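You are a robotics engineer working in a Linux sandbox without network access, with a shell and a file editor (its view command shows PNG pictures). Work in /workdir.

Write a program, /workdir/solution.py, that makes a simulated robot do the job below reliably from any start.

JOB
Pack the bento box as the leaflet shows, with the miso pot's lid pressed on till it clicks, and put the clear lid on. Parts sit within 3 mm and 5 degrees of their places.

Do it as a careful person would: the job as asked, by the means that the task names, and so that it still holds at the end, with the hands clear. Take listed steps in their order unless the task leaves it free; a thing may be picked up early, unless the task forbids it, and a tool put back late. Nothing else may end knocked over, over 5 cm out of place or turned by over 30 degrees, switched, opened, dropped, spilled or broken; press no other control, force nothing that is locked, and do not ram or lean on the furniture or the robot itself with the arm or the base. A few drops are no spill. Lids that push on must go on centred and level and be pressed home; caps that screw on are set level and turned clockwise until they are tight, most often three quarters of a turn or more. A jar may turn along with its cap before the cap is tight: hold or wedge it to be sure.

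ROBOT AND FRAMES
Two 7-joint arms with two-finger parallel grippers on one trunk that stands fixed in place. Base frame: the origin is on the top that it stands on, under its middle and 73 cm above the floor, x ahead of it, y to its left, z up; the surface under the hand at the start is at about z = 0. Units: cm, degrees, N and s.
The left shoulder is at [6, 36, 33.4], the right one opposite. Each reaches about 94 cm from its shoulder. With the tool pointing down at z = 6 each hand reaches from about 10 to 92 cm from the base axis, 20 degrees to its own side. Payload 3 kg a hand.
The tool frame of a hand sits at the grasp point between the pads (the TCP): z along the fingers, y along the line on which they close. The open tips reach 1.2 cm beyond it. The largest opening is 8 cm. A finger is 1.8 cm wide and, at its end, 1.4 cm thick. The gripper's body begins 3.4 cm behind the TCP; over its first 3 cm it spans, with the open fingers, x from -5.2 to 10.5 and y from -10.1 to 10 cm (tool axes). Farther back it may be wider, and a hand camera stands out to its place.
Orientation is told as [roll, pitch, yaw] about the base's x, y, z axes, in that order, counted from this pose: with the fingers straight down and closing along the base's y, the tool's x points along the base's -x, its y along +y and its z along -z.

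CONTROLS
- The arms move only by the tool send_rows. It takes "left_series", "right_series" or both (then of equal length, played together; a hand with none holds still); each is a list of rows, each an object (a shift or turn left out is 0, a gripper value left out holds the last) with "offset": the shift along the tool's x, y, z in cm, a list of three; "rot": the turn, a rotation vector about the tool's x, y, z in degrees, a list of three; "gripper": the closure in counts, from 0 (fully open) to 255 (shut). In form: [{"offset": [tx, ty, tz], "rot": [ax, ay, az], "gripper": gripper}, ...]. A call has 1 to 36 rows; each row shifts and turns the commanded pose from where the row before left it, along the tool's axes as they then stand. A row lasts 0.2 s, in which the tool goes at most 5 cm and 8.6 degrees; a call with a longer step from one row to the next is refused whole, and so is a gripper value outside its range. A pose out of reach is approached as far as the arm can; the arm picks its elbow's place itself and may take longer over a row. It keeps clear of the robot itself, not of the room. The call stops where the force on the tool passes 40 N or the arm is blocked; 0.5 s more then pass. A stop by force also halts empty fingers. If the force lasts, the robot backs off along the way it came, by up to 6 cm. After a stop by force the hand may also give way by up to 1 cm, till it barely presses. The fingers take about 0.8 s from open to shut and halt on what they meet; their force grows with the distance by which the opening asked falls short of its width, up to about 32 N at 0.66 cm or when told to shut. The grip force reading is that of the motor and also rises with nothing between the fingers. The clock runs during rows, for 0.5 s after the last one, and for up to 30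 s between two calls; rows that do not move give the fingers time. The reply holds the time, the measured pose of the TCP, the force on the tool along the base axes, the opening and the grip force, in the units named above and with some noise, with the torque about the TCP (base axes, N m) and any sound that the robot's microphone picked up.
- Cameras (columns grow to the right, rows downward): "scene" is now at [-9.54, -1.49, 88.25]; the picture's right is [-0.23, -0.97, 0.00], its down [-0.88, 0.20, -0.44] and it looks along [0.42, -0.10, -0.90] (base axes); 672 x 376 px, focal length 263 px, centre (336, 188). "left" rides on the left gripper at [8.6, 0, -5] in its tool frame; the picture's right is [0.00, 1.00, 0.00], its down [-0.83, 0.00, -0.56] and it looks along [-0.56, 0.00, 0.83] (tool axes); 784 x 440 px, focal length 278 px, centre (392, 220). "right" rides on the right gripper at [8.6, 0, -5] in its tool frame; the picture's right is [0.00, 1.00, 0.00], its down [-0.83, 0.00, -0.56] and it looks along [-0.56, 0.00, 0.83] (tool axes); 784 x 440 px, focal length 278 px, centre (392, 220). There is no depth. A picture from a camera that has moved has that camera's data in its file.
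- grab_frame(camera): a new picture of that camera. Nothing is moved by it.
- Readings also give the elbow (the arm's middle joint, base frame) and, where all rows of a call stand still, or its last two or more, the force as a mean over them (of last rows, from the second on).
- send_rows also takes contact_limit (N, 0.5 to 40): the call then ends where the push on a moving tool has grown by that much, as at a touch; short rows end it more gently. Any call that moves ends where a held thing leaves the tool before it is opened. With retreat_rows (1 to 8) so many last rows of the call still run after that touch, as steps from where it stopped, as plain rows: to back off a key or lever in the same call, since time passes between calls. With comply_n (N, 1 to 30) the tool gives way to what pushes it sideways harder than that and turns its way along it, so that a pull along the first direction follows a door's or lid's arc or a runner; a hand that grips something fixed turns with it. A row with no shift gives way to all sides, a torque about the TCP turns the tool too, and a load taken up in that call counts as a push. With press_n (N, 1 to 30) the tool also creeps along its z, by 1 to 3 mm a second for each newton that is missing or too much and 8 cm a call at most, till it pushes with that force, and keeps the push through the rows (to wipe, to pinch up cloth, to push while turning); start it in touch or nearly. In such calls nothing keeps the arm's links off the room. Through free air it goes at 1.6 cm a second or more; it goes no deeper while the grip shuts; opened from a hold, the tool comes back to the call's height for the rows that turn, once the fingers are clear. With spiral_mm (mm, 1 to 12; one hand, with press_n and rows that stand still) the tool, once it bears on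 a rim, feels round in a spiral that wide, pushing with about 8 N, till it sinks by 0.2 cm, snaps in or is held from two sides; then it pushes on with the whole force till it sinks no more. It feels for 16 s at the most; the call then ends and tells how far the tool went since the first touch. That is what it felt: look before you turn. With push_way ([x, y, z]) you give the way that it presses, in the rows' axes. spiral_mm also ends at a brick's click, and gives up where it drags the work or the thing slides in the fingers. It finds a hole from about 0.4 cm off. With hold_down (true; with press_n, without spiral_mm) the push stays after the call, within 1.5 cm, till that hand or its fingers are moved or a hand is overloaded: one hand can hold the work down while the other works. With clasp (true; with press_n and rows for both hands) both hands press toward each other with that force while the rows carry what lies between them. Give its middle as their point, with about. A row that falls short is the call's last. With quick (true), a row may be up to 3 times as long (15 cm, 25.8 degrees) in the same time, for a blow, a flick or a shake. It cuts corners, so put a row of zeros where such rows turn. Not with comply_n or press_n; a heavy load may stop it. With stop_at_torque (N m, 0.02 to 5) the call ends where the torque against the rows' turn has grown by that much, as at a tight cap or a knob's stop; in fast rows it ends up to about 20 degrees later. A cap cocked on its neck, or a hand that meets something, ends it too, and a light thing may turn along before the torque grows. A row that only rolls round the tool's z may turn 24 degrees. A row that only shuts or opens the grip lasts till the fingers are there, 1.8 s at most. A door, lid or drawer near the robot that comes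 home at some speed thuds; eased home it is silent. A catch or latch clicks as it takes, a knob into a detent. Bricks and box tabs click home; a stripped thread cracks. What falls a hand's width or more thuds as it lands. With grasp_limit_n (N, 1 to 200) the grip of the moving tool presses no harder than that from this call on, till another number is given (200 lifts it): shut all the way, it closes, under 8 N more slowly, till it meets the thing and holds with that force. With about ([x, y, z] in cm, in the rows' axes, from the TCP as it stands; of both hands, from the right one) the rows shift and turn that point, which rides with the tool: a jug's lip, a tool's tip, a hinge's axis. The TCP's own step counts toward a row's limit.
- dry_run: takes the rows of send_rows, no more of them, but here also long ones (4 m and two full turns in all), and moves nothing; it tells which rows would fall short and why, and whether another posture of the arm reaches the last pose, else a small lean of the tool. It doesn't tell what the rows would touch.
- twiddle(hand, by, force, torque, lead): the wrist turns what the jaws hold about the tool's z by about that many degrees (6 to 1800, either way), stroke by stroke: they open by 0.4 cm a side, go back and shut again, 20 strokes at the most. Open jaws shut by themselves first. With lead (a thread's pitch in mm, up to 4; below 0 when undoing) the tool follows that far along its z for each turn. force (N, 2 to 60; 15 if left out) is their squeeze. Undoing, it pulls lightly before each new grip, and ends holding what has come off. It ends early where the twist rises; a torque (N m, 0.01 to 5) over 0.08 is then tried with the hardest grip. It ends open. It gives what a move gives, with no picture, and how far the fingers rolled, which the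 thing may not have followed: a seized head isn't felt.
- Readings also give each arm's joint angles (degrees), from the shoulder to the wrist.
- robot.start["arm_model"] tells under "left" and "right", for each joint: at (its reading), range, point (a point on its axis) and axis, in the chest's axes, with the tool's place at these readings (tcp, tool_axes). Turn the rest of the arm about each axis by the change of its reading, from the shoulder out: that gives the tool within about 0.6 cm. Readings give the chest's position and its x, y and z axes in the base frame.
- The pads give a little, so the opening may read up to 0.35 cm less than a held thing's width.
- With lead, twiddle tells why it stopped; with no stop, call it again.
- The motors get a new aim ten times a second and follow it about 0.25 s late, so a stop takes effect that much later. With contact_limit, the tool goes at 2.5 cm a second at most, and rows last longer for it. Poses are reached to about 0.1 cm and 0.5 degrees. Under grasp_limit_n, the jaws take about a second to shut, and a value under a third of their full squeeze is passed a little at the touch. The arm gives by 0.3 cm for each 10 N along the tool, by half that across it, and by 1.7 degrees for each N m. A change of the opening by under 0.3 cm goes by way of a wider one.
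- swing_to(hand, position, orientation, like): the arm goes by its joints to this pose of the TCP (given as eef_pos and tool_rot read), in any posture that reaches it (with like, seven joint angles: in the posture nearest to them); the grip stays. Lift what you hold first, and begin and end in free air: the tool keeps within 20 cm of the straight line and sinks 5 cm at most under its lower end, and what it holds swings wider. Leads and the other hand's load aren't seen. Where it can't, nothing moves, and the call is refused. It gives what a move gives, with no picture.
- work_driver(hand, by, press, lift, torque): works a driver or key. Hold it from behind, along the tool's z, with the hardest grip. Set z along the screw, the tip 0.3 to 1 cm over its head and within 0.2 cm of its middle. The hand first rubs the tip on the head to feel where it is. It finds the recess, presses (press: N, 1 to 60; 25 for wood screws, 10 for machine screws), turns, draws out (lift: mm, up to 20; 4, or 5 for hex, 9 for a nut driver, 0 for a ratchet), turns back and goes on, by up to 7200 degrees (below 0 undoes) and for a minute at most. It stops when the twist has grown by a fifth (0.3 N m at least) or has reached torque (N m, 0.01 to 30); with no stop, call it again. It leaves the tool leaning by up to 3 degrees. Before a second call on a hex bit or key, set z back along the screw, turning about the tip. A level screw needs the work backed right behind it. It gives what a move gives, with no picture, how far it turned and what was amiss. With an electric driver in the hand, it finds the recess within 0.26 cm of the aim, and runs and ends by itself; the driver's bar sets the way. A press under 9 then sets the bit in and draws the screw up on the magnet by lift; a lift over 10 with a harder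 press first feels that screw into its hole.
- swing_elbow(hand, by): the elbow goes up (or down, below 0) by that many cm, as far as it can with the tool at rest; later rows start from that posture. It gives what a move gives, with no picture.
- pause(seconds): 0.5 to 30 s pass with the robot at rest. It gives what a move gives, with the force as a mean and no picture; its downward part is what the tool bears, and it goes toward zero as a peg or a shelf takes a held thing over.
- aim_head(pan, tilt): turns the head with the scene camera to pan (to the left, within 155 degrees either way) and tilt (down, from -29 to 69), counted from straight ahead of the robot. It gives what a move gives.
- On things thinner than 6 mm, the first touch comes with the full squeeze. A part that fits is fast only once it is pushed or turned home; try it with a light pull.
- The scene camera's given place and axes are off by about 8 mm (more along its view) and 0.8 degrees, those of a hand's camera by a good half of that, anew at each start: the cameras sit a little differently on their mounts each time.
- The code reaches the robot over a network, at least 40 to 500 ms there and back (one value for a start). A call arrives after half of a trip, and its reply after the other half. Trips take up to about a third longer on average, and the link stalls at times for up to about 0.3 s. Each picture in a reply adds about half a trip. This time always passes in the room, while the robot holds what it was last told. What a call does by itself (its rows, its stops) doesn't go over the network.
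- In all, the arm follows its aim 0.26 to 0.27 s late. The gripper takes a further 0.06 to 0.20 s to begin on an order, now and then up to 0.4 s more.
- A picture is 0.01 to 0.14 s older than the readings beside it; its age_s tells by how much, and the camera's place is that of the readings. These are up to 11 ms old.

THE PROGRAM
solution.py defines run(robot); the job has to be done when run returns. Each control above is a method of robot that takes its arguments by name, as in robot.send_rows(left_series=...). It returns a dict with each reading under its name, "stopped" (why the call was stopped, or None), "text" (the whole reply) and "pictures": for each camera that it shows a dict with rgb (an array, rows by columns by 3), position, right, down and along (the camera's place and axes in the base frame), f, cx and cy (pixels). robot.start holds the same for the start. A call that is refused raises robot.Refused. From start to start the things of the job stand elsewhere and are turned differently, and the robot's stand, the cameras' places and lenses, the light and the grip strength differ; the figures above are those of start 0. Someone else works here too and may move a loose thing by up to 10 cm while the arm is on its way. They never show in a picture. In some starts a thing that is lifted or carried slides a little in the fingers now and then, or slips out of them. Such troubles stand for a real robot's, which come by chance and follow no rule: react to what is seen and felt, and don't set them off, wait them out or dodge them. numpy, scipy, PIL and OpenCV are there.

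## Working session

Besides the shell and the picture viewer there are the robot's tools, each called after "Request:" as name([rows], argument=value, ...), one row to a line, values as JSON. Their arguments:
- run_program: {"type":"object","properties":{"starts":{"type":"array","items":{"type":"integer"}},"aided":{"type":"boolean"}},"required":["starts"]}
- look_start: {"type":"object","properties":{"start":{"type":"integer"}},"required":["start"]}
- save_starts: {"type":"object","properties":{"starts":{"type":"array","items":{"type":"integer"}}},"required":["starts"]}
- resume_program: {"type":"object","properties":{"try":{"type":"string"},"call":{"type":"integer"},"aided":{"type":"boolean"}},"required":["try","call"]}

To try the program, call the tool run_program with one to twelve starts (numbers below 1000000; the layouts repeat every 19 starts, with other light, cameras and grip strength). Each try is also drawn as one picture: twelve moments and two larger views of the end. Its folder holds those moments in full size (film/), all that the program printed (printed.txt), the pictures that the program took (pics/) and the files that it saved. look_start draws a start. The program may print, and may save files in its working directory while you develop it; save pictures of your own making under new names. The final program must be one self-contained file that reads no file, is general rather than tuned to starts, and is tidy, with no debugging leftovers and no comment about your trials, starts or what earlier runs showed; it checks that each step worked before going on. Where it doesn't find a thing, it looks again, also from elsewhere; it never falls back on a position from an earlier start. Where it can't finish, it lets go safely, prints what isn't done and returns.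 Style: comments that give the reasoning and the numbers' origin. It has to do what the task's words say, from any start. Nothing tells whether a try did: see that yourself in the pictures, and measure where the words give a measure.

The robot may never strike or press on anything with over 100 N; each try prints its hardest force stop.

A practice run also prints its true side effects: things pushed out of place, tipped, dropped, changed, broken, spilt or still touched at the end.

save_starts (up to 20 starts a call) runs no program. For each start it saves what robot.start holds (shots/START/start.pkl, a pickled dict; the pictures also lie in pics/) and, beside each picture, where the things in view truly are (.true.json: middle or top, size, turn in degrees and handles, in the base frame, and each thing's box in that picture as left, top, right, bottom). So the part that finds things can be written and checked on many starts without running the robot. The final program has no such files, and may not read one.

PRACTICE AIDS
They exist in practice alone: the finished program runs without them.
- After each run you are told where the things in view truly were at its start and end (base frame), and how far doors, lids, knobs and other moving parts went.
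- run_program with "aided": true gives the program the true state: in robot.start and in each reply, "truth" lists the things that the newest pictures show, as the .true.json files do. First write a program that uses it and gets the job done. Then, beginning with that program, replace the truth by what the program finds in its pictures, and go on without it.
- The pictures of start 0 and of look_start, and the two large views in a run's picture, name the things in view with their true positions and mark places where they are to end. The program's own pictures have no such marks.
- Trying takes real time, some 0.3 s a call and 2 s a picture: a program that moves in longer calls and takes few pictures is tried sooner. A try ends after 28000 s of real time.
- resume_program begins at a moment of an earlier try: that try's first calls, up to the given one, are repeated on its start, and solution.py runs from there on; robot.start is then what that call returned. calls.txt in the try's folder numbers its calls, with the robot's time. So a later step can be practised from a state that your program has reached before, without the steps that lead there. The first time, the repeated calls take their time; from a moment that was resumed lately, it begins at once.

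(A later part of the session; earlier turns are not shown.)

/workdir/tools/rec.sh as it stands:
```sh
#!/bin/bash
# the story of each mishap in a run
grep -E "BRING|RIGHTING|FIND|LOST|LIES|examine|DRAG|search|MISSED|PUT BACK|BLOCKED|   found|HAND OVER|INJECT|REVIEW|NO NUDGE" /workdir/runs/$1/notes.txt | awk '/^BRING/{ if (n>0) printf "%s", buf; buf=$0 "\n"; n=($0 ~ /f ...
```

View /workdir/runs/044_start26/film.png

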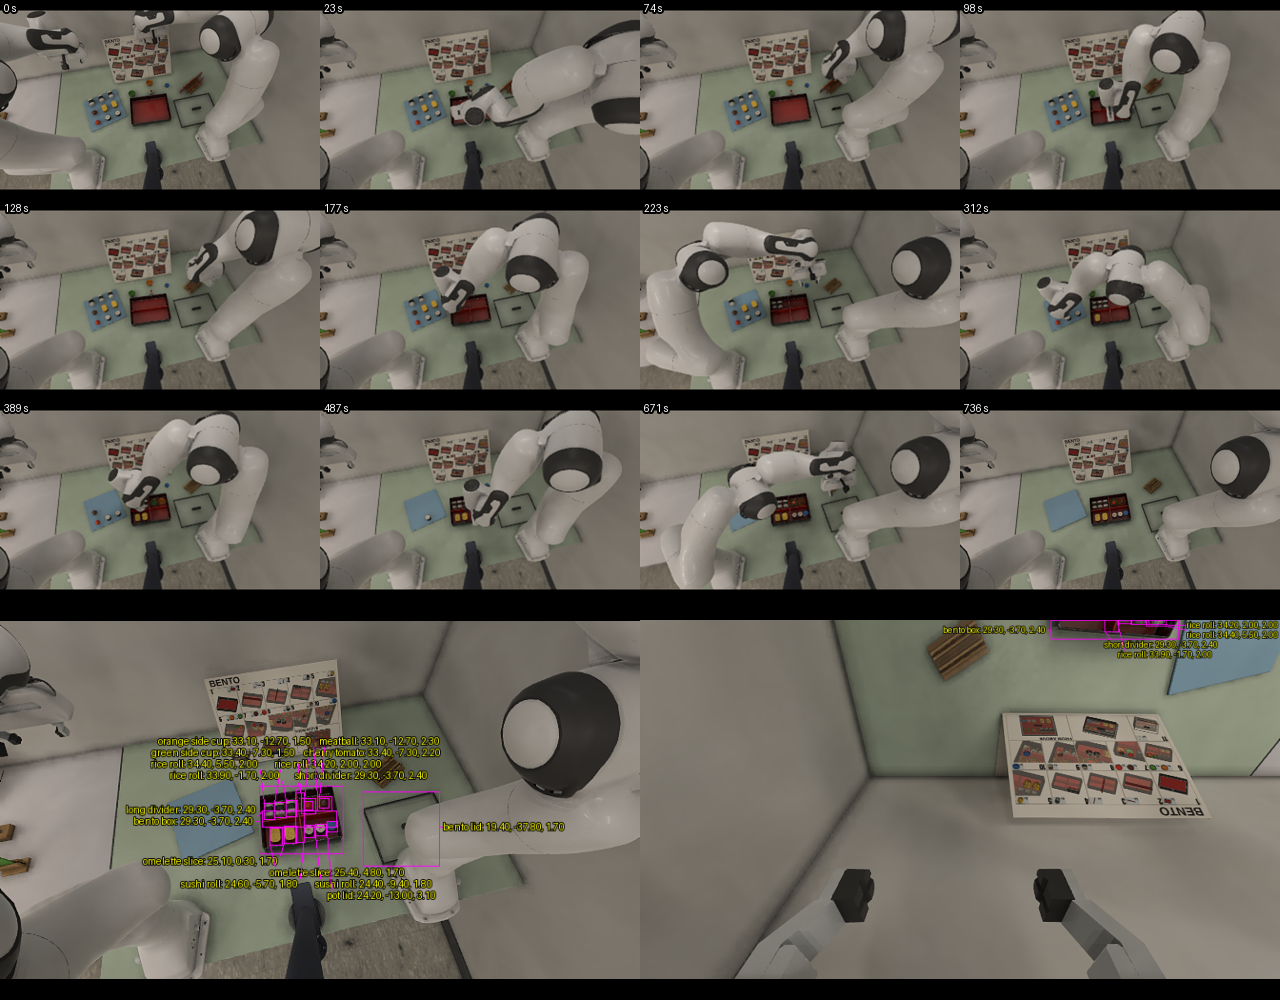

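```bash
cd /workdir; cat src/22_tumbled.py; cat /tmp/t2.py; cat tools/ed.py
```

```text
# ------------------------------------------------------------------ seeing what has tumbled

def loft(rings, *paints):
    """A surface through rings of points, with the colour of each strip between two of them."""
    return np.array(rings, np.float32), paints * ((len(rings) - 1) // len(paints))


def lathed(profile, *paints):
    return loft([ring(width, width, z)[::3] for width, z in profile], *paints)


def frame_ring(a, b, z, counts):
    """Points spread along a rectangle, so many on each side and on each end."""
    corners = np.array([[a, b, 0], [-a, b, 0], [-a, -b, 0], [a, -b, 0], [a, b, 0]]) / 2 + [0, 0, z]
    return np.vstack([np.linspace(p, q, count, endpoint=False)
                      for p, q, count in zip(corners, corners[1:], counts * 2)])


def bar(length, width, low, high, paint):
    """An upright plate, as sections along its length."""
    stops = np.linspace(-length / 2, length / 2, int(length / 1.7) + 1)
    sections = [(0, 0, stops[0]), *((width, high - low, x) for x in stops), (0, 0, stops[-1])]
    return loft([frame_ring(*section, (1, 4))[:, [2, 0, 1]] + [0, 0, (low + high) / 2] for section in sections], paint)


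def globe(width, height, paint):
    angles = np.radians(np.arange(-90, 91, 30))
    return lathed(zip(width * np.cos(angles), height / 2 * (1 + np.sin(angles))), paint)


def can(bottom, top, height):
    return [(0, 0), (0.6 * bottom, 0), (bottom, 0), ((bottom + top) / 2, height / 2),
            (top, height), (0.6 * top, height), (0, height)]


# Each thing's whole surface, by which it is known however it lies.
SOLIDS = {
    BOX: [loft([frame_ring(24.4 - inset, 18.4 - inset, z, (16, 12)) for inset, z in (
        (0.5, 0), (0.3, 1.6), (0.1, 3.2), (0, RIM), (0.8, RIM), (0.8, 3.3), (0.8, 1.9), (0.8, FLOOR))], 'dark')],
    SHEET: [loft([[[x, LEAN * z, z] for x in np.linspace(-21, 21, 9)] for z in np.linspace(0, 26.2, 9)], 'print')],
    LONG_DIVIDER: [bar(23.4, 0.4, 0, 3.8, 'lacquer')],
    SHORT_DIVIDER: [bar(17.4, 0.4, 0, 3.8, 'lacquer')],
    RICE: [loft([ring(width, width, y, width / 4)[1::3][::-1, [0, 2, 1]] + [0, 0, 1.5] for width, y in (
        (0, -2.45), (2.0, -2.4), (2.85, -2.0), (2.85, -1), (2.9, 0), (2.85, 1), (2.85, 2.0), (2.0, 2.4), (0, 2.45))],
        *['white'] * 3, 'black', 'black', *['white'] * 3)],
    OMELETTE: [loft([ring(3.15 * k, 4.75 * k, z, 1.17 * k)[1::3] for k, z in can(1, 1, 2.36)], 'egg')],
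    GREEN_CUP: [lathed(can(3.9, 4.7, 2.05), 'green')],
    ORANGE_CUP: [lathed(can(3.9, 4.7, 2.05), 'orange')],
    MEATBALL: [globe(3.0, 2.9, 'meat')],
    TOMATO: [globe(2.8, 2.65, 'scarlet')],
    SUSHI: [lathed(can(2.95, 2.95, 2.56), 'filling', 'white', 'black', 'black', 'white', 'filling')],
    POT: [lathed([(0, 0), (2.7, 0), (2.75, 1.0), (2.75, 1.9), (2.35, 2.58), (2.0, 2.58), (0, 2.58)],
                 *['china'] * 5, 'brown')],
    POT_LID: [lathed(can(3.06, 3.06, 1.05), 'cobalt')],
    CLEAR_LID: [loft([frame_ring(25.4 - inset, 19.4 - inset, z, (8, 6))
                      for inset, z in ((0, 0), (0, 1.3), (0.8, 1.3), (0.8, 0), (0, 0))], 'dark'),
                bar(6.0, 1.2, 1.3, 3.3, 'dark')],
}
# These look the same upside down but for the marks on one face: whether that is the upper one.
MARKED = {OMELETTE: True, SUSHI: True, POT_LID: False}
# The match above which a thing is taken to be there, if not 0.55: midway between true and false ones.
FAINT = {MEATBALL: 0.3, CLEAR_LID: 0.3, LONG_DIVIDER: 0.35, SHORT_DIVIDER: 0.35}
RANDOM = np.random.default_rng(0)


def contrast(a, b):
    """How plainly colours differ, from 0 to 1; a sixth in brightness is plain."""
    return np.minimum(np.linalg.norm(a - b, axis=-1) / (np.abs(a + b) + 0.1).sum(-1) / 0.05, 1)


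class Clues:
    """What a picture has to tell about a part, once the known things are accounted for.

    Each of its maps has three layers: how much a pixel is of the part's colour, how much
    it counts (not at all where a known thing of that colour is), and the known things' distance.
    """

    def __init__(self, view, part, known):
        self.view, faces = view, []
        for thing in known:
            for rings, paints in SOLIDS[thing.part]:
                here = placed(thing.pose, rings)
                there = np.roll(here, -1, 1)
                quads = np.stack([here[:-1], there[:-1], there[1:], here[1:]], 2)
                distances = np.linalg.norm(quads - view.position, axis=3).max(2)
                faces += [(distances[k, n], paints[k], quads[k, n])
                          for k, n in np.argwhere(((quads - view.position) @ view.axes[2]).min(2) > 1)]
        names = sorted({paint for _, paint, _ in faces})
        distance, painted = np.full_like(view.clear, 999), np.full_like(view.clear, -1)
        for far, paint, quad in sorted(faces, key=lambda face: -face[0]):
            corners = np.round(view.project(quad)).astype(np.int32)
            cv2.fillConvexPoly(distance, corners, far)
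            cv2.fillConvexPoly(painted, corners, names.index(paint))
        explained = sum(view.paint(paint) * cv2.dilate(np.uint8(painted == k), np.ones((5, 5)))
                        for k, paint in enumerate(names)).clip(0, 1)
        shares = {paint: view.paint(paint) for _, paints in SOLIDS[part] for paint in paints}
        shares['any'] = np.max(list(shares.values()), axis=0)
        self.maps = {paint: np.dstack([share * (1 - explained) * view.clear, (1 - share * explained) * view.clear,
                                       distance]).astype(np.float32) for paint, share in shares.items()}
        # Nor does an edge tell anything where a known thing has one.
        self.maps['any'][cv2.morphologyEx(painted, cv2.MORPH_GRADIENT, np.ones((5, 5))) > 0, :2] = 0
        steps = cv2.morphologyEx(view.rgb, cv2.MORPH_GRADIENT, np.ones((5, 5)))
        self.maps['edge'] = self.maps['any'].copy()
        self.maps['edge'][..., 0] *= contrast(view.rgb, view.rgb - steps)

    def read(self, paint, pixels, distances):
        """The first two layers at these pixels, or nothing where a known thing is nearer."""
        layers = self.view.sample_many(self.maps[paint], pixels.reshape(-1, 2)).reshape(*distances.shape, 3)
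        return np.moveaxis(layers[..., :2], -1, 0) * (distances < layers[..., 2] + 0.3)

    def tally(self, points, paints, slack):
        """Counts (agreeing, visible, all) for each of many placings of a loft (placing, ring, point).

        They are given first for the faces' colours, then for a step in colour within `slack` cm of the outline.
        """
        view, counts = self.view, np.zeros((2, 3, len(points)))
        distances = np.linalg.norm(points - view.position, axis=3)
        here = view.project(points).astype(np.float32)
        there = np.roll(here, -1, 2)
        up, across = there[:, 1:] - here[:, :-1], here[:, 1:] - there[:, :-1]
        areas = np.maximum(across[..., 0] * up[..., 1] - across[..., 1] * up[..., 0], 0)
        middles = (here[:, 1:] + here[:, :-1] + there[:, 1:] + there[:, :-1]) / 4
        for k, paint in enumerate(paints):
            agreeing, visible = self.read(paint, middles[:, k], (distances[:, k] + distances[:, k + 1]) / 2)
            counts[0] += (np.array([agreeing, visible, np.ones_like(visible)]) * areas[:, k]).sum(2)
        # The outline runs between the faces that are turned to the camera and the others.
        shown = (areas > 0).astype(np.int8)
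        for start, end, side in ((here[:, 1:-1], there[:, 1:-1], shown[:, 1:] - shown[:, :-1]),
                                 (here[:, 1:], here[:, :-1], shown - np.roll(shown, 1, 2))):
            on = np.nonzero(side)
            middle, step, distance = (start[on] + end[on]) / 2, end[on] - start[on], distances[:, 1:][on]
            length = np.hypot(*step.T) + 1e-6
            inward = step[:, ::-1] * [1, -1] * (side[on] * np.maximum(slack * view.focal / distance, 1) / length)[:, None]
            inner, outer = (view.sample_many(view.rgb, middle + k * inward) for k in (1, -1))
            (own, visible), (beyond, _) = (self.read('any', middle + k * inward, distance) for k in (1, -1))
            agreeing = own * contrast(inner, outer) * (1 - 0.4 * beyond)
            counts[1] += [np.bincount(on[0], weights * length, len(points)) for weights in (agreeing, visible, 1)]
        return counts


def surface(part, pose):
    return placed(pose, SOLIDS[part][0][0].reshape(-1, 3))


def about_middle(part, middle, turn):
    """The pose of a thing with its middle there and this attitude."""
    return np.append(middle - turn.apply([0, 0, part.size[2] / 2]), turn.as_euler('ZYX', degrees=True))


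def rolled(part, pose, angle, axis='x'):
    return about_middle(part, middle_of(part, pose), attitude(pose) * Rotation.from_euler(axis, angle, degrees=True))


def guesses(clues, part, near, radius):
    """Attitudes and middles of a part, strewn over the pixels of its colours."""
    large, (length, _, height) = part.large, part.size
    spots = near[:2] + RANDOM.uniform(-1, 1, (400000, 2)) * (radius + length / 2)
    spots = np.c_[spots, RANDOM.uniform(0.2, 6.0 + 2 * large, len(spots))]
    seen = np.mean([clue.read('edge' if large else 'any', clue.view.project(spots), np.zeros(len(spots)))[0]
                    for clue in clues], axis=0) ** 4 + 1e-9
    spots = RANDOM.choice(spots, 24000 if large else 4000, p=seen / seen.sum())
    if not large:
        return Rotation.random(len(spots), RANDOM), spots
    # A long thing lies nearly level (a divider on any of its sides), and the spot is anywhere on its edges.
    angles = np.c_[RANDOM.uniform(-180, 180, len(spots)), RANDOM.normal(0, 8, (len(spots), 2))]
    angles[:, 2] += 90 * (part in DIVIDERS) * RANDOM.integers(0, 2, len(spots))
    turns, points = Rotation.from_euler('ZYX', angles, degrees=True), surface(part, np.zeros(4))
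    edges = points[(points[:, 2] < 0.1) | (points[:, 2] > points[:, 2].max() - 0.1)]
    middles = spots - turns.apply(RANDOM.choice(edges, len(spots)) - [0, 0, height / 2])
    within = (np.hypot(*(middles[:, :2] - near[:2]).T) < radius) & (middles[:, 2] > 0)
    return turns[within], middles[within]


def match(clues, part, turns, middles, slack):
    """How well each of many guesses agrees with the pictures: 1 at best.

    The outline counts the more, the nearer the guesses have come; for a divider, which is
    as red as the box's floor, it alone counts. In doubt, a thing lies low.
    """
    scores, turns = [], turns.as_matrix().transpose(0, 2, 1)
    for rings, paints in SOLIDS[part]:
        points = (rings.reshape(-1, 3) - [0, 0, part.size[2] / 2]) @ turns + middles[:, None]
        counts = sum(clue.tally(points.reshape(-1, *rings.shape), paints, slack) for clue in clues)
        colour, edges = counts[:, 0] / np.maximum(counts[:, 1], 0.6 * counts[:, 2] + 1e-6)
        sunk = np.maximum(-0.15 - points[..., 2].min(1), 0)
        scores.append(edges + (0.2 + slack) * (colour - edges) * (part not in DIVIDERS) - 0.3 * sunk)
    return np.mean(scores, axis=0) - 0.03 * (middles[:, 2] - 2)


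def climb(clues, part, turns, middles, free=1):
    """(match, pose) of the best guess, after all have climbed by ever smaller random steps.

    `free` scales the steps along and about the thing's own axes. The worse guesses are given up on the way.
    """
    size = np.array(part.size)
    scores = np.concatenate([match(clues, part, turns[k:k + 1000], middles[k:k + 1000], 0.4)
                             for k in range(0, len(middles), 1000)])
    # A turn moves the thing's far ends by as much as a shift does.
    scale = np.r_[1, 1, 1, 2 / np.hypot(size[[1, 2, 0]], size[[2, 0, 1]])] * free
    for step, keep in zip(np.geomspace(0.7, 0.04, 36), np.geomspace(200, 6, 36).astype(int)):
        parents = np.argsort(-scores)[:keep]
        keep, brood = len(parents), 700 // keep + 2
        moves = RANDOM.normal(0, step * scale, (keep, brood, 6)) * (RANDOM.random((keep, brood, 6)) < 0.5)
        moves[:, 0] = 0
        moves, parents = moves.reshape(-1, 6), np.repeat(parents, brood)
        middles = middles[parents] + turns[parents].apply(moves[:, :3])
        turns = turns[parents] * Rotation.from_rotvec(moves[:, 3:])
        scores = match(clues, part, turns, middles, np.clip(step, 0.1, 0.4))
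        fittest = scores.reshape(keep, brood).argmax(1) + brood * np.arange(keep)
        turns, middles, scores = turns[fittest], middles[fittest], scores[fittest]
    best = int(scores.argmax())
    return scores[best], about_middle(part, middles[best], turns[best])


def refine(clues, part, pose, free):
    return climb(clues, part, Rotation.concatenate([attitude(pose)] * 3), np.tile(middle_of(part, pose), (3, 1)), free)


def best_pose(clues, part, near, radius):
    """(match, pose) of the likeliest way in which a part lies within `radius` of a place.

    Of the poses that have the same outline, it is the most upright, unless a divider's slot tells.
    """
    score, pose = climb(clues, part, *guesses(clues, part, near, radius))
    if part in DIVIDERS:
        slotted = by_slot(clues, part, pose)
        if slotted is not None:
            score, pose = refine(clues, part, slotted, [0, 1, 1, 1, 1, 1])
            slotted = by_slot(clues, part, pose)
        if slotted is not None:
            return score, slotted
        score *= 0.65
    if part in BALLS:
        return score, about_middle(part, middle_of(part, pose), attitude([0, 0, 0, -90]))
    angles = (0, 90, 180, 270) if part is RICE else (0, 180) if part in (*MARKED, *DIVIDERS) else (0,)
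    return score, min((rolled(part, pose, angle, 'y') for angle in angles), key=tilt)


def by_slot(clues, part, pose):
    """A divider's pose set right by the slot in its middle. None if that does not show.

    The long divider has it in its upper half, the short one in its lower half.
    """
    shifts, plainness, facing = np.arange(-0.7, 0.7, 0.05 / part.size[0]) * part.size[0], 0, []
    for clue in clues:
        ray = attitude(pose).inv().apply(clue.view.position - pose[:3])
        grid = np.meshgrid([0.5, 0.8, 1.1, 1.4, 2.4, 2.7, 3.0, 3.3], shifts, indexing='ij')
        points = placed(pose, np.stack([grid[1], 0 * grid[0], grid[0]], -1))
        pixels = clue.view.project(points)
        visible = clue.read('lacquer', pixels, np.linalg.norm(points - clue.view.position, axis=2))[1]
        colours = clue.view.sample(clue.view.rgb, pixels).reshape(2, 4, -1, 3).mean(1)
        steps = (np.linalg.norm(colours - np.roll(colours, k, 1), axis=2) for k in (11, -11))
        notch = np.minimum(*steps) / (colours.sum(2).mean() + 0.1) * visible.reshape(2, 4, -1).mean(1)
        facing.append(abs(ray[1]) / np.linalg.norm(ray))
        # Glare crosses both halves.
        plainness += (notch - notch[::-1]) * facing[-1]
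    plainness = gaussian_filter1d(plainness, 3) / max(sum(facing), 0.8)
    note('   slot plainness', plainness.max(), np.array(facing))  # DEV
    # A slot comes to 0.07 or more, chance to 0.02.
    if plainness.max() < 0.04:
        return None
    upper, k = np.unravel_index(plainness.argmax(), plainness.shape)
    pose = np.append(placed(pose, [shifts[k], 0, 0]), pose[3:])
    return rolled(part, pose, 180 * (upper != (part is LONG_DIVIDER)))


def is_marked(view, part, pose):
    """Whether the upper face shows dark lines: grains of rice, an omelette's spiral, a lid's hollow.

    These darken a tenth of it by 6 % or more; on a plain face it is under 3 %.
    """
    x, y = np.mgrid[-1.4:1.41:0.04, -1.4:1.41:0.04]
    face = placed(pose, np.stack([x, y, 0 * x + part.size[2]], -1))
    light = np.log(view.sample(view.rgb, view.project(face)).sum(2) + 0.01)
    lines = cv2.morphologyEx(light, cv2.MORPH_BLACKHAT, cv2.getStructuringElement(cv2.MORPH_ELLIPSE, (7, 7)))
    return np.percentile(lines[disc(0.8 * (part is not OMELETTE), 1.2)(x, y)], 90) > 0.04
import runpy,numpy as np,pickle,os,re,glob,time,sys
os.chdir('/tmp')
M=runpy.run_path('/workdir/solution.py');globals().update({k:v for k,v in M.items() if k[:2]!='__'})
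class R: start=pickle.load(open(glob.glob('/workdir/shots/*/start.pkl')[0],'rb'))
PARTS={p.name:p for p,_ in LEAFLET}
def load(run,k):
    run='/workdir/runs/'+run
    L=pickle.load(open(run+'/log.pkl','rb'));l=L[k] if isinstance(k,int) else k(L)
    P=Packer(R);P.box=l['box'];P.things=[Thing(PARTS[n],p) for n,p in l['things']];P.arm=P.arms['right']
    first=[x for x in L if len(x['things'])==16][0]
    for t in P.things:
        if t.part in DIVIDERS: t.home=[p for n,p in first['things'] if n==t.part.name][0]
        if not t.tumbled and covers(BOX,P.box,t.pose):
            for part,place in LEAFLET:
                if part is t.part and apart(compose(P.box,np.array(place,float)),t.pose)<.6: t.place=np.array(place,float)
    m=[x for x in open(run+'/notes.txt') if x.startswith('leaflet')][-1]
    for a in P.arms.values(): a.leaflet=np.array(re.search(r'\[(.*?)\]',m)[1].split(),float)
    return P
if __name__=='__main__':
    P=load('041_start32',lambda L:[x for x in L if len(x['things'])==16][0])
    t=[t for t in P.things if t.part is LONG_DIVIDER][0]
    t0=time.time();w=sorted(P.direct_ways(t,compose(P.box,np.array([0,0,.5,0]))),key=lambda w:P.effort(*w))
    print([(x[0].arm.side,x[0].tool,round(P.effort(*x))) for x in w[:3] if P.effort(*x)<1e9],time.time()-t0)
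    for run,part in (('041_start34',TOMATO),('041_start35',MEATBALL),('041_start36',ORANGE_CUP)):
        P=load(run,-1);t=[t for t in P.things if t.part is part][0]
        print(run,relative(P.box,t.pose),[(o.part.name,relative(P.box,o.pose)[:2]) for o in P.neighbours(t)],[p.name for p,_ in P.pending()][:2])
        t0=time.time();w=sorted(P.drags(t),key=lambda w:P.effort(*w))
        print(len(w),[(x[0].arm.side,x[0].tool,(x[1]-x[0].tool)[:2],round(P.effort(*x))) for x in w[:2] if P.effort(*x)<1e9],time.time()-t0)
        t0=time.time();print('grips',[len(list(P.any_grips(a,t) if t.tumbled else P.grips(a,t,(0,-10,-18,-25,-31,15,30,40),part.bite))) for a in P.arms.values()],time.time()-t0)
        for o in P.neighbours(t): print('  ',o.part.name,[(g.tool[2:],g.opening) for g in P.grips(P.arm,o,(0,),o.part.bite)][:2])
def sub(f,a,b,n=1):
    s=open(f).read();assert s.count(a)>=1,(f,a);open(f,'w').write(s.replace(a,b) if n==0 else s.replace(a,b,n))
def between(f,a,b,new):
    s=open(f).read();i=s.index(a);j=s.index(b,i) if b else len(s);open(f,'w').write(s[:i]+new+s[j:])
T='/workdir/src/22_tumbled.py'
H,A,V,J,D=['/workdir/src/%s.py'%n for n in ('00_head','10_arm','20_vision','30_job','25_dev')]
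```

```bash
cd /workdir; for s in 24 29 21 22; do echo "== $s"; tools/rec.sh 044_start$s 170 | head -50; done; grep -n -B3 -A8 "passed its limit" runs/044_start32/notes.txt | cut -c1-200
```

```text
== 24
BRING meatball [ 22.37 27.89 0.8 -90. ] right [ 22.37 27.89 3.56 165. 0. 0. ] 4.50 put [ 29.19 -12.64 3.66 82.05 0. 0. ]
 LOST [ 29.24 -12.61 8.15 82.1 0. -0.2 ] 2.64
 FIND meatball
 examine meatball 0.37 [ 29.38 -12.94 2.23] [-90. 0. 0.] tilt 0 true [29.7, -12.3, 2.3] yaw -163 tilt 14
 LIES [ 29.75 -12.31 0.9 0.12] tilt 0
REVIEW
BRING cherry tomato [ 17.97 31.28 0.8 -90. ] right fetch
RIGHTING cherry tomato right [ 18.33 31.07 2.98 150. -31. 0. ] 4.30 put [ 34.83 19.25 2.98 142.21 -31. 0. ] end tilt 0
BRING sushi roll [ 19.53 18.21 0.8 -84.57] right [19.53 18.21 3. 95.43 0. 0. ] 4.50 put [21.15 -5.23 2.7 82.17 0. 0. ]
 LOST [21.24 5.87 8.31 89. -0.3 -0.1 ] 1.47
 FIND sushi roll
 examine sushi roll 0.86 [22.07 11.59 1.56] [-25.97 51.82 84.75] tilt 87 true [22.1, 11.7, 1.6] yaw -24 tilt 90
 examine sushi roll 0.82 [22.1 11.64 1.57] [158.88 21.44 -84.77] tilt 85 true [22.1, 11.7, 1.6] yaw -24 tilt 90
 LIES [ 22.61 12.84 1.46 158.88 21.44 -84.77] tilt 85
RIGHTING sushi roll right [ 21.72 11.7 2.55 70.63 -4.44 -21.51] 4.70 put [ 33.65 19.62 3.2 172.18 55. 0. ] end tilt 25
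 MISSED [-0.24 0.11 0.73 0.07 0.04 0.11] 4.64
 FIND sushi roll
 examine sushi roll 0.84 [22.08 11.61 1.62] [153.61 -34.91 -87.67] tilt 88 true [22.1, 11.7, 1.6] yaw -24 tilt 90
 LIES [ 22.63 12.78 1.57 153.61 -34.91 -87.67] tilt 88
RIGHTING sushi roll right [ 21.97 11.62 2.21 65.82 -3.01 -10.08] 4.70 put [ 41.61 29.76 2.3 211.26 49.5 0. ] end tilt 36
 FIND sushi roll
 examine sushi roll 0.90 [40.88 29.05 1.33] [119.67 2.26 0.88] tilt 2 true [40.9, 29.0, 1.3] yaw 175 tilt 180
 LIES [ 40.81 29.09 -0. -181.52] tilt 0
REVIEW
REVIEW
== 29
BRING rice roll [ 36.29 35.84 0.8 -84.76] left [ 36.29 35.84 4.1 -84.76 0. 0. ] 6.40 put [ 32.76 12.38 3.8 -82.33 0. 0. ]
 LOST [ 35.6 26.82 9.37 -82.9 0.1 -0.1 ] 3.21
 FIND rice roll
 examine rice roll 0.60 [35.93 32.82 2.04] [-85.13 19.8 -10.36] tilt 22 true [36.0, 32.5, 2.3] yaw -84 tilt 0
 examine rice roll 0.69 [36.03 32.64 2.19] [97.2 -9.67 -0.35] tilt 10 true [36.0, 32.5, 2.3] yaw -84 tilt 0
 LIES [ 36.03 32.62 0.8 -83.65] tilt 0
REVIEW
BRING rice roll [ 36.03 32.62 0.8 -83.65] right [36.03 32.62 4.1 96.35 0. 0. ] 6.40 put [32.74 12.43 3.8 97.62 0. 0. ]
 LOST [34.63 24. 9.63 96.4 0. -0.2 ] 3.19
 FIND rice roll
 examine rice roll 0.74 [35.73 30.23 2.09] [-85.51 8.01 5.52] tilt 10 true [35.7, 30.1, 2.3] yaw -84 tilt 0
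 examine rice roll 0.78 [35.72 30.11 2.16] [94.92 4.48 -0.74] tilt 5 true [35.7, 30.1, 2.3] yaw -84 tilt 0
 LIES [ 35.7 30.17 0.8 -84.47] tilt 0
REVIEW
BRING omelette slice [ 28.1 34.95 0.8 -83.9 ] right [28.1 34.95 3.65 96.1 0. 0. ] 6.20 put [24.05 8.92 3.35 97.83 0. 0. ]
 LOST [28.07 35.1 9.09 96.3 0.2 0. ] 3.10
 FIND omelette slice
 examine omelette slice 0.87 [29.52 34.49 1.88] [117.66 -10.06 6.88] tilt 12 true [29.6, 34.4, 2.0] yaw -64 tilt 0
 LIES [ 29.66 34.48 0.8 -64.41] tilt 0
REVIEW
BRING meatball [ 27.46 41.65 0.8 -90. ] right fetch
RIGHTING meatball right [ 27.39 41.41 3.19 75. -18. 0. ] 4.50 put [40.49 20.91 2.4 83.44 -9. 0. ] end tilt 9
BRING cherry tomato [ 20.17 40.82 0.8 -90. ] right fetch
RIGHTING cherry tomato left [20.67 40.95 2.87 15. 40. 0. ] 4.30 put [ 40.98 20.81 2.07 -21.42 40. 0. ] end tilt 0
BRING cherry tomato [ 40.5 21. 0. -126.42] right [40.5 21. 2.35 98.58 0. 0. ] 4.30 put [34.08 3.3 3.25 98.58 0. 0. ]
 MISSED [-0.04 -0.03 0.42 0.02 0. 0. ] 4.27
 FIND cherry tomato
 found [ 40.51 21. 0. -126.42] 0.9710318 err [0.01 0. 0. 0. ]
BRING sushi roll [ 21.56 27.71 0.8 -84.69] right fetch
RIGHTING sushi roll right [ 21.56 27.71 3. 140.31 0. 0. ] 4.50 put [ 40.5 21. 2.2 144.31 -0. 0. ] end tilt 0
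BRING sushi roll [ 20.84 34.18 0.8 -81.86] right fetch
RIGHTING sushi roll right [ 21.09 34.15 2.94 173.14 -18. 0. ] 4.50 put [ 40.75 20.98 2.14 174.26 -18. 0. ] end tilt 0
== 21
BRING cherry tomato [ 15.93 28.16 0.8 -90. ] right fetch
RIGHTING cherry tomato right [ 16.22 27.87 2.98 135. -31. 0. ] 4.30 put [ 40.81 20.72 2.18 137.84 -31. 0. ] end tilt 0
BRING sushi roll [ 16.08 21.49 0.8 -87.24] right fetch
RIGHTING sushi roll right [ 16.09 21.35 2.98 92.76 -10. 0. ] 4.50 put [ 31.51 14.86 2.98 92.89 -10. 0. ] end tilt 0
== 22
63-   slot True [-0.04  0.03  0.09] 0.08
64-   aside 0
65-   slot True [ 0.13 -0.03 -0.07] -0.02
66:   <74> stopped in row 1 (right hand): the force on the tool passed its limit at 40 N (the readings are from after the
67-   pressed 0.05
68-   [pic 18 call 82 t 165 locate_box]
69-   box [ 0.22 -0.01  0.    0.03] 0.99 err [-0.09 -0.03  0.   -0.45]
70-RESULT short divider true [-0.01 -0.1   0.    0.45] tilt 0 top 4.3
71-BRING rice roll [ 32.01  19.17   0.8  -99.32] right [32.01 19.17  4.1  80.68  0.    0.  ] 6.40 put [29.11  6.18  3.8  97.55  0.    0.  ]
72-   [pic 19 call 85 t 170 sight]
73-   see rice roll [ 32.07  19.14   0.8  -99.7 ] 1.00 err [ 0.07  0.04  0.   -0.7 ]
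74-   shut [ 0.09 -0.05 -0.05 -0.1   0.    0.1 ] 4.97
```

```bash
cd /workdir; sed -n '/^7[0-9] /p;/^6[5-9] /p' runs/044_start32/trace.txt | cut -c1-420; echo; sed -n '/^31[2-9] /p;/^32[0-4] /p' runs/044_start22/trace.txt | cut -c1-300; echo; grep -E "RESULT (meatball|orange)|PINCH|REVIEW" runs/044_start24/notes.txt | cut -c1-200 | tail -24
```

```text
66 t141 send_ r slot_in/reach/feel_to n1 at [25.6 -4.   9.6  7.2  3.8  0.3] e [ 0.04  0.07  0.06 -0.13  0.2   0.3 ] o0.33 F [ 0.9  0.9 -0.9] J [ 52   3   7 159   8  21  44] 
67 t142 send_ r put_in/slot_in/trim n1 at [25.6 -4.   9.6  7.3  3.4 -0.4] e [ 0.04 -0.01  0.04 -0.24 -0.07 -0.21] o0.33 F [ 1.  -0.4 -0.5] J [ 52   3   6 159   6  21  46] 
68 t144 send_ r put_in/slot_in/trim n1 at [25.6 -3.9  9.5  7.6  3.6 -0.1] e [ 0.05  0.03  0.01 -0.08 -0.   -0.17] o0.33 F [ 0.2  0.5 -0.3] J [ 52   3   7 159   7  21  44] 
69 t145 send_ r slot_in/reach/feel_to n5 at [25.6 -3.9  8.3  7.6  3.6  0. ] e [-0.01  0.06  0.03  0.   -0.   -0.17] o0.33 F [ 0.2 -0.5 -0.3] J [ 52   6   7 159   7  18  44] 
70 t147 send_ r slot_in/reach/feel_to n2 at [26.  -3.9  8.3  7.6  3.7  0. ] e [-0.11  0.02  0.06  0.09  0.1  -0.17] o0.33 F [-1.2  0.5 -0.5] J [ 51   6   6 158   7  18  44] 
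71 t148 send_ r slot_in/reach/feel_to n3 at [25.8 -3.9  7.8  7.6 -0.2  0. ] e [-0.14  0.04  0.15  0.17  0.3  -0.16] o0.33 F [ 0.4 -0.8  0.3] J [ 54   7   3 160  -2  14  52] 
72 t150 send_ r slot_in/reach/feel_to n5 at [25.9 -3.9  6.2  7.5 -0.6  0. ] e [-0.02  0.03  0.08  0.15  0.1  -0.16] o0.33 F [ 0.  -0.5  0. ] J [ 60  10  -2 159  -1  10  52] 
73 t152 send_ r put_in/slot_in/feel_to n3 at [25.8 -3.9  5.6  7.5 -0.6  0. ] e [-0.01  0.01  0.07  0.14 -0.1  -0.16] o0.33 F [ 0.3 -0.3  0.3] J [ 60  11  -2 159  -1   9  52] 
74 t153 send_ r slot_in/release/open_to n1 at [25.8 -4.   5.5  7.5 -0.6  0. ] e [-0.01 -0.01  0.01  0.14 -0.1  -0.16] o1.43 F [ 0.   0.1 -0.4] J [ 60  12  -2 159  -1   9  52] stopped in row 1 (right hand): the force on the tool passed its limit at 40 N (the readings are from after the stop)
75 t154 send_ r slot_in/release/rise n2 at [25.9 -3.9  8.5  7.5 -0.6  0. ] e [ 0.05  0.07 -0.03  0.    0.    0.  ] o1.43 F [ 1.2 -0.2 -0.1] J [ 60   5  -2 160  -2  14  52] 
76 t156 send_ r put_in/slot_in/press n1 at [25.8 -3.9  8.5  7.5 -0.6  0. ] e [ 0.05  0.02 -0.08  0.    0.    0.  ] o0.00 F [-0.2  0.2  0.7] J [ 60   5  -2 160  -1  14  52] 
77 t157 send_ r slot_in/press/shut n1 at [25.8 -3.9  8.4  7.5 -0.6  0. ] e [ 0.04  0.02 -0.09  0.    0.    0.  ] o0.00 F [ 0.  -0.6 -0.1] J [ 60   5  -2 160  -1  14  52] 
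78 t160 send_ r slot_in/press/feel_to n12 at [25.7 -3.8  5.6  7.5 -0.6  0. ] e [0.01 0.07 0.57 0.   0.   0.  ] o0.00 F [-1.1 -1.   0.2] J [ 60  12  -1 159  -1   9  52] stopped in row 12 (right hand): the force on the tool changed by as much as was asked; the commanded pose now lies on the row's line, as far along as the tool got
79 t161 send_ r slot_in/press/feel_to n9 at [25.6 -3.9  5.6  7.5 -0.6  0. ] e [-0.08  0.03  1.65  0.    0.    0.  ] o0.00 F [ 0.4 -0.2  1.9] J [ 60  12  -1 159  -2   9  52] stopped in row 3 (right hand): the force on the tool changed by as much as was asked; the commanded pose now lies on the row's line, as far along as the tool got

312 t533 send_ r take/close_on/shut n1 at [23.9 26.2  3.  76.3  0.  -0.2] e [-0.04 -0.01  0.11  0.18  0.   -0.13] o3.08 F [ 0.2  0.4 -0.1] J [ 14  99  85  97 -99  86  36] 
313 t536 send_ r bring/carry/lift n11 at [23.9 26.1  8.3 76.3  0.  -0.2] e [-0.04 -0.09  0.02  0.18  0.   -0.13] o3.08 F [ 0.1 -0.4  0.1] J [ 15  82  79  99 -84  78  37] 
314 t543 send_ r bring/carry/travel n28 at [27.2 -9.7  8.4 94.6  0.2  0. ] e [ 0.13 -0.07  0.14  0.07  0.2   0.  ] o3.08 F [-0.7  1.   0.3] J [-53  73  82 159 -91  72  11] 
316 t546 send_ r put_in/set_down/feel_to n11 at [27.  -9.6  3.2 94.7 -0.4 -0.2] e [ 0.08 -0.    0.07  0.24 -0.2  -0.2 ] o3.08 F [ 0.2 -0.5 -0.4] J [ -48   74   72  156 -101   68   13] 
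317 t548 send_ r put_in/set_down/feel_to n2 at [27.1 -9.6  2.8 94.6  0.2 -0.1] e [ 0.11 -0.01  0.05  0.31  0.   -0.3 ] o3.08 F [-0.5 -0.1 -0.5] J [ -48   74   71  156 -101   68   13] 
318 t549 send_ r set_down/release/open_to n1 at [27.1 -9.6  2.8 94.1  0.2 -0.1] e [ 0.11  0.    0.06 -0.19  0.   -0.3 ] o3.89 F [ 0.   0.6 -0.2] J [ -48   74   71  156 -101   68   14] 
319 t550 send_ r set_down/release/rise n4 at [27.  -9.7  8.6 94.1  0.1 -0.1] e [ 0.09 -0.11  0.12 -0.19 -0.1  -0.3 ] o3.89 F [-0.7  0.5  0.8] J [-53  72  83 159 -91  71  11] 
320 t552 send_ r travel/lift_elbow/swing n2 at [27.1 -9.6 16.2 94.2  0.2  0.2] e [ 0.12  0.02  0.22 -0.09  0.    0.  ] o3.89 F [-0.1 -0.3  0. ] J [-57  74  98 160 -77  78   8] 
321 t556 swing r travel/lift_elbow/swing n0 at [30.8 -4.7 22.  94.5 -0.1 -0.2] e [ 3.87  4.96  5.98  0.21 -0.3  -0.4 ] o3.89 F [ 0.6 -0.4  0.7] J [ 50 -15   1 154   0  41 -43] 
322 t558 send_ r look_down_on/look_from/travel n6 at [30.7  1.  17.  94.1 34.3 -0.1] e [-0.04 -0.01 -0.03 -0.19  0.1  -0.1 ] o7.96 F [-0.8  0.1 -0.8] J [ 53  14  10 126 -20  73 -19] 
324 t560 send_ r look_down_on/look_from/travel n3 at [26.6 -3.9  9.8 94.1 24.2 -0.2] e [-0.03 -0.02 -0.13 -0.19  0.2  -0.2 ] o7.96 F [ 0.3 -0.5 -0.1] J [ 51  10  10 145 -20  48 -16] 

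RESULT orange side cup [-0.03 -0.15] d [-0.41  0.17] true [-0.11 -0.19  0.    0.  ] tilt 0 top 2.6
   PINCH meatball [ 0.41 -0.17] 25
RESULT meatball [-0.04 -0.25] 0.25 0.0 true [-0.08 -0.38 -0.8   0.  ] tilt 26 top 4.4
RESULT orange side cup [-0.12 -0.03] d [ 0.08 -0.22] true [-0.13 -0.08  0.    0.  ] tilt 0 top 2.6
   PINCH meatball [-0.08  0.22] -25
RESULT meatball [-0.3  0.1] 0.31 0.0 true [-0.33 -0.01 -0.4   0.  ] tilt 10 top 4.1
RESULT orange side cup [-0.23 -0.25] d [-0.07  0.36] true [-0.29 -0.31  0.    0.  ] tilt 0 top 2.6
   PINCH meatball [ 0.07 -0.36] 0
RESULT meatball [-0.24  0.15] 0.28 0.0 true [-0.24  0.08 -0.4   0.  ] tilt 10 top 4.1
RESULT orange side cup [-0.21 -0.21] d [-0.03  0.36] true [-0.2  -0.21  0.    0.  ] tilt 0 top 2.6
RESULT meatball [-0.09  0.23] 0.25 0.0 true [-0.14  0.1  -0.4   0.  ] tilt 10 top 4.1
RESULT orange side cup [-0.07 -0.13] d [-0.03  0.36] true [-0.1 -0.2  0.   0. ] tilt 0 top 2.6
REVIEW
RESULT meatball [-0.09  0.2 ] 0.21 0.0 true [-0.05  0.13 -0.4   0.  ] tilt 10 top 4.1
RESULT orange side cup [-0.05 -0.13] d [-0.04  0.33] true [-0.11 -0.19  0.    0.  ] tilt 0 top 2.6
   PINCH meatball [ 0.04 -0.33] 0
RESULT meatball [-0.09 -0.1 ] 0.13 0.0 true [-0.1  -0.28 -0.8   0.  ] tilt 26 top 4.4
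RESULT orange side cup [-0.08  0.07] d [-0.01 -0.17] true [-0.04  0.03  0.    0.  ] tilt 0 top 2.6
REVIEW
RESULT meatball [-0.09 -0.1 ] 0.14 0.0 true [-0.09 -0.29 -0.8   0.  ] tilt 26 top 4.4
RESULT orange side cup [-0.08  0.06] d [-0.01 -0.16] true [-0.03  0.02  0.    0.  ] tilt 0 top 2.6
REVIEW
RESULT meatball [-0.08 -0.15] 0.17 0.0 true [-0.1  -0.28 -0.8   0.  ] tilt 26 top 4.4
RESULT orange side cup [-0.05 -0.01] d [-0.03 -0.13] true [-0.14  0.01  0.    0.  ] tilt 0 top 2.6
```

```bash
cd /workdir; grep -n -A30 "def filling_turn" src/20_vision.py; grep -n -B8 -A3 "tilt 180" runs/044_start24/notes.txt | head -40 | cut -c1-200; ls runs/044_start24/pics | head -5
```

```text
372:def filling_turn(view, pose):
373-    """A sushi roll's yaw: the way from its green filling to its orange one. None if unseen."""
374-    steps = np.arange(-0.9, 0.91, 0.05)
375-    offsets = np.stack(np.meshgrid(steps, steps, indexing='ij'), -1)
376-    colour = view.from_above(view.rgb, pose[0] + steps, pose[1] + steps, pose[2] + 2.57)
377-    warmth = (colour[..., 0] - colour[..., 1]) / (colour.max() + 1e-6)
378-    middles = []
379-    for side in (-warmth, warmth):
380-        weight = np.maximum(side - side.max() / 2, 0)
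381-        if not side.max() > 0.06:
382-            return None
383-        middles.append(np.tensordot(weight, offsets) / weight.sum())
384-    return bearing(middles[1] - middles[0])
385-
386-
387-def between_ends(view, part, pose):
388-    """A divider's pose slid to midway between its ends. None unless both are seen.
389-
390-    Glare can pale an end too much for `fit`, but it stays redder than the table.
391-    """
392-    shifts, falls = np.arange(-3, 3.01, 0.02), []
393-    for end in (-1, 1):
394-        line = np.c_[end * part.size[0] / 2 + shifts, 0 * shifts, 0 * shifts + part.size[2]]
395-        pixels = view.project(placed(pose, line))[None]
396-        red, green, _ = view.sample(view.rgb, pixels)[0].T + 1e-3
397-        fall = -end * gaussian_filter1d((red - green) / (red + green), 5, order=1)
398-        falls.append(np.maximum(fall, 0) * view.sample(view.clear, pixels)[0])
399-    both = np.sqrt(falls[0] * falls[1])
400-    return compose(pose, np.array([shifts[both.argmax()], 0, 0, 0])) if both.max() > 0.004 else None
401-
402-
375-   down [ 0.01  0.01  0.38 -0.16  0.   -0.2 ]
376-   FIND sushi roll
377-   [pic 111 call 507 t 797 locate_box]
378-   box [-0.   -0.07  0.    0.04] 1.00 err [-0.06 -0.02  0.    0.15]
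379-   [pic 112 call 509 t 801 look_round]
380-   [pic 113 call 511 t 803 look_round]
381-   [pic 114 call 513 t 805 look_round]
382-   [pic 115 call 515 t 807 look_round]
383:   examine sushi roll 0.90 [40.88 29.05  1.33] [119.67   2.26   0.88] tilt 2 true [40.9, 29.0, 1.3] yaw 175 tilt 180
384-   LIES [  40.81   29.09   -0.   -181.52] tilt 0
385-REVIEW
386-   [pic 116 call 521 t 818 locate_box]
--
507-   [pic 153 call 620 t 942 calibrate]
508-   [pic 154 call 622 t 946 calibrate]
509-   [pic 155 call 624 t 950 calibrate]
510-calibrated left [-0.05 -0.16 -0.37 -0.04  0.02  0.12] [ 25.79  -3.49   0.   -97.97] 0.85
511-   [pic 156 call 626 t 953 locate_box]
512-   box [ 0.03 -0.01  0.   -0.04] 0.79 err [ 0.02  0.    0.   -0.01]
513-BRING sushi roll [  40.81   29.09   -0.   -181.52] left [  40.81   29.09    2.2  -181.52    0.      0.  ] 4.50 put [ 20.51  -8.81   2.7  -97.94   0.     0.  ]
514-   [pic 157 call 629 t 957 sight]
515:   see sushi roll [  40.86   29.     -0.   -183.27] 0.84 err [-0.04  0.   -0.    1.73] tilt 180
516-   shut [ 0.02  0.07  0.01 -0.03  0.1  -0.2 ] 3.05
517-   [pic 158 call 636 t 974 carry]
518-   box still? [-0.05 -0.11  0.    0.14] 0.99 err [ 0.02  0.    0.   -0.01]
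519:   carried 3.05 slide [-0.02  0.02  0.01 -1.83] tilt 180
520-   down [-0.03  0.04  0.18 -0.16  0.    0.  ]
521-   [pic 159 call 643 t 984 locate_box]
522-   box [0.   0.01 0.   0.12] 0.85 err [0.02 0.01 0.   0.11]
523-   [pic 160 call 645 t 986 inspect]
524:   see sushi roll [ 20.48  -8.78   0.5  -95.25] 0.86 err [-0.02  0.02  0.    4.75] tilt 180
525-   rim [-0.04 -0.02  0.   -0.02] 0.99
526:RESULT sushi roll [-0.05 -0.03] 0.06 2.7 true [-0.02 -0.02  0.   -2.11] tilt 180 top 3.1
527-BRING miso pot [ 43.32  -7.05   0.   -90.  ] left [  43.32   -7.05    2.2  -135.      0.      0.  ] 4.20 put [ 20.05 -12.38   2.7  -97.89   0.     0.  ]
528-   [pic 161 call 650 t 992 sight]
529-   see miso pot [ 43.33  -7.11   0.   -90.  ] 0.89 err [ 0.03 -0.01  0.    0.  ]
--
578-   box [ 0.04 -0.01  0.   -0.06] 0.83 err [ 0.04 -0.02  0.    0.04]
579-   [pic 177 call 707 t 1077 inspect]
580-   see sushi roll [ 20.99  -5.19   0.5  -96.37] 0.77 err [-0.01  0.01  0.    0.63]
000_left.json
000_left.png
000_right.json
000_right.png
000_scene.json
```

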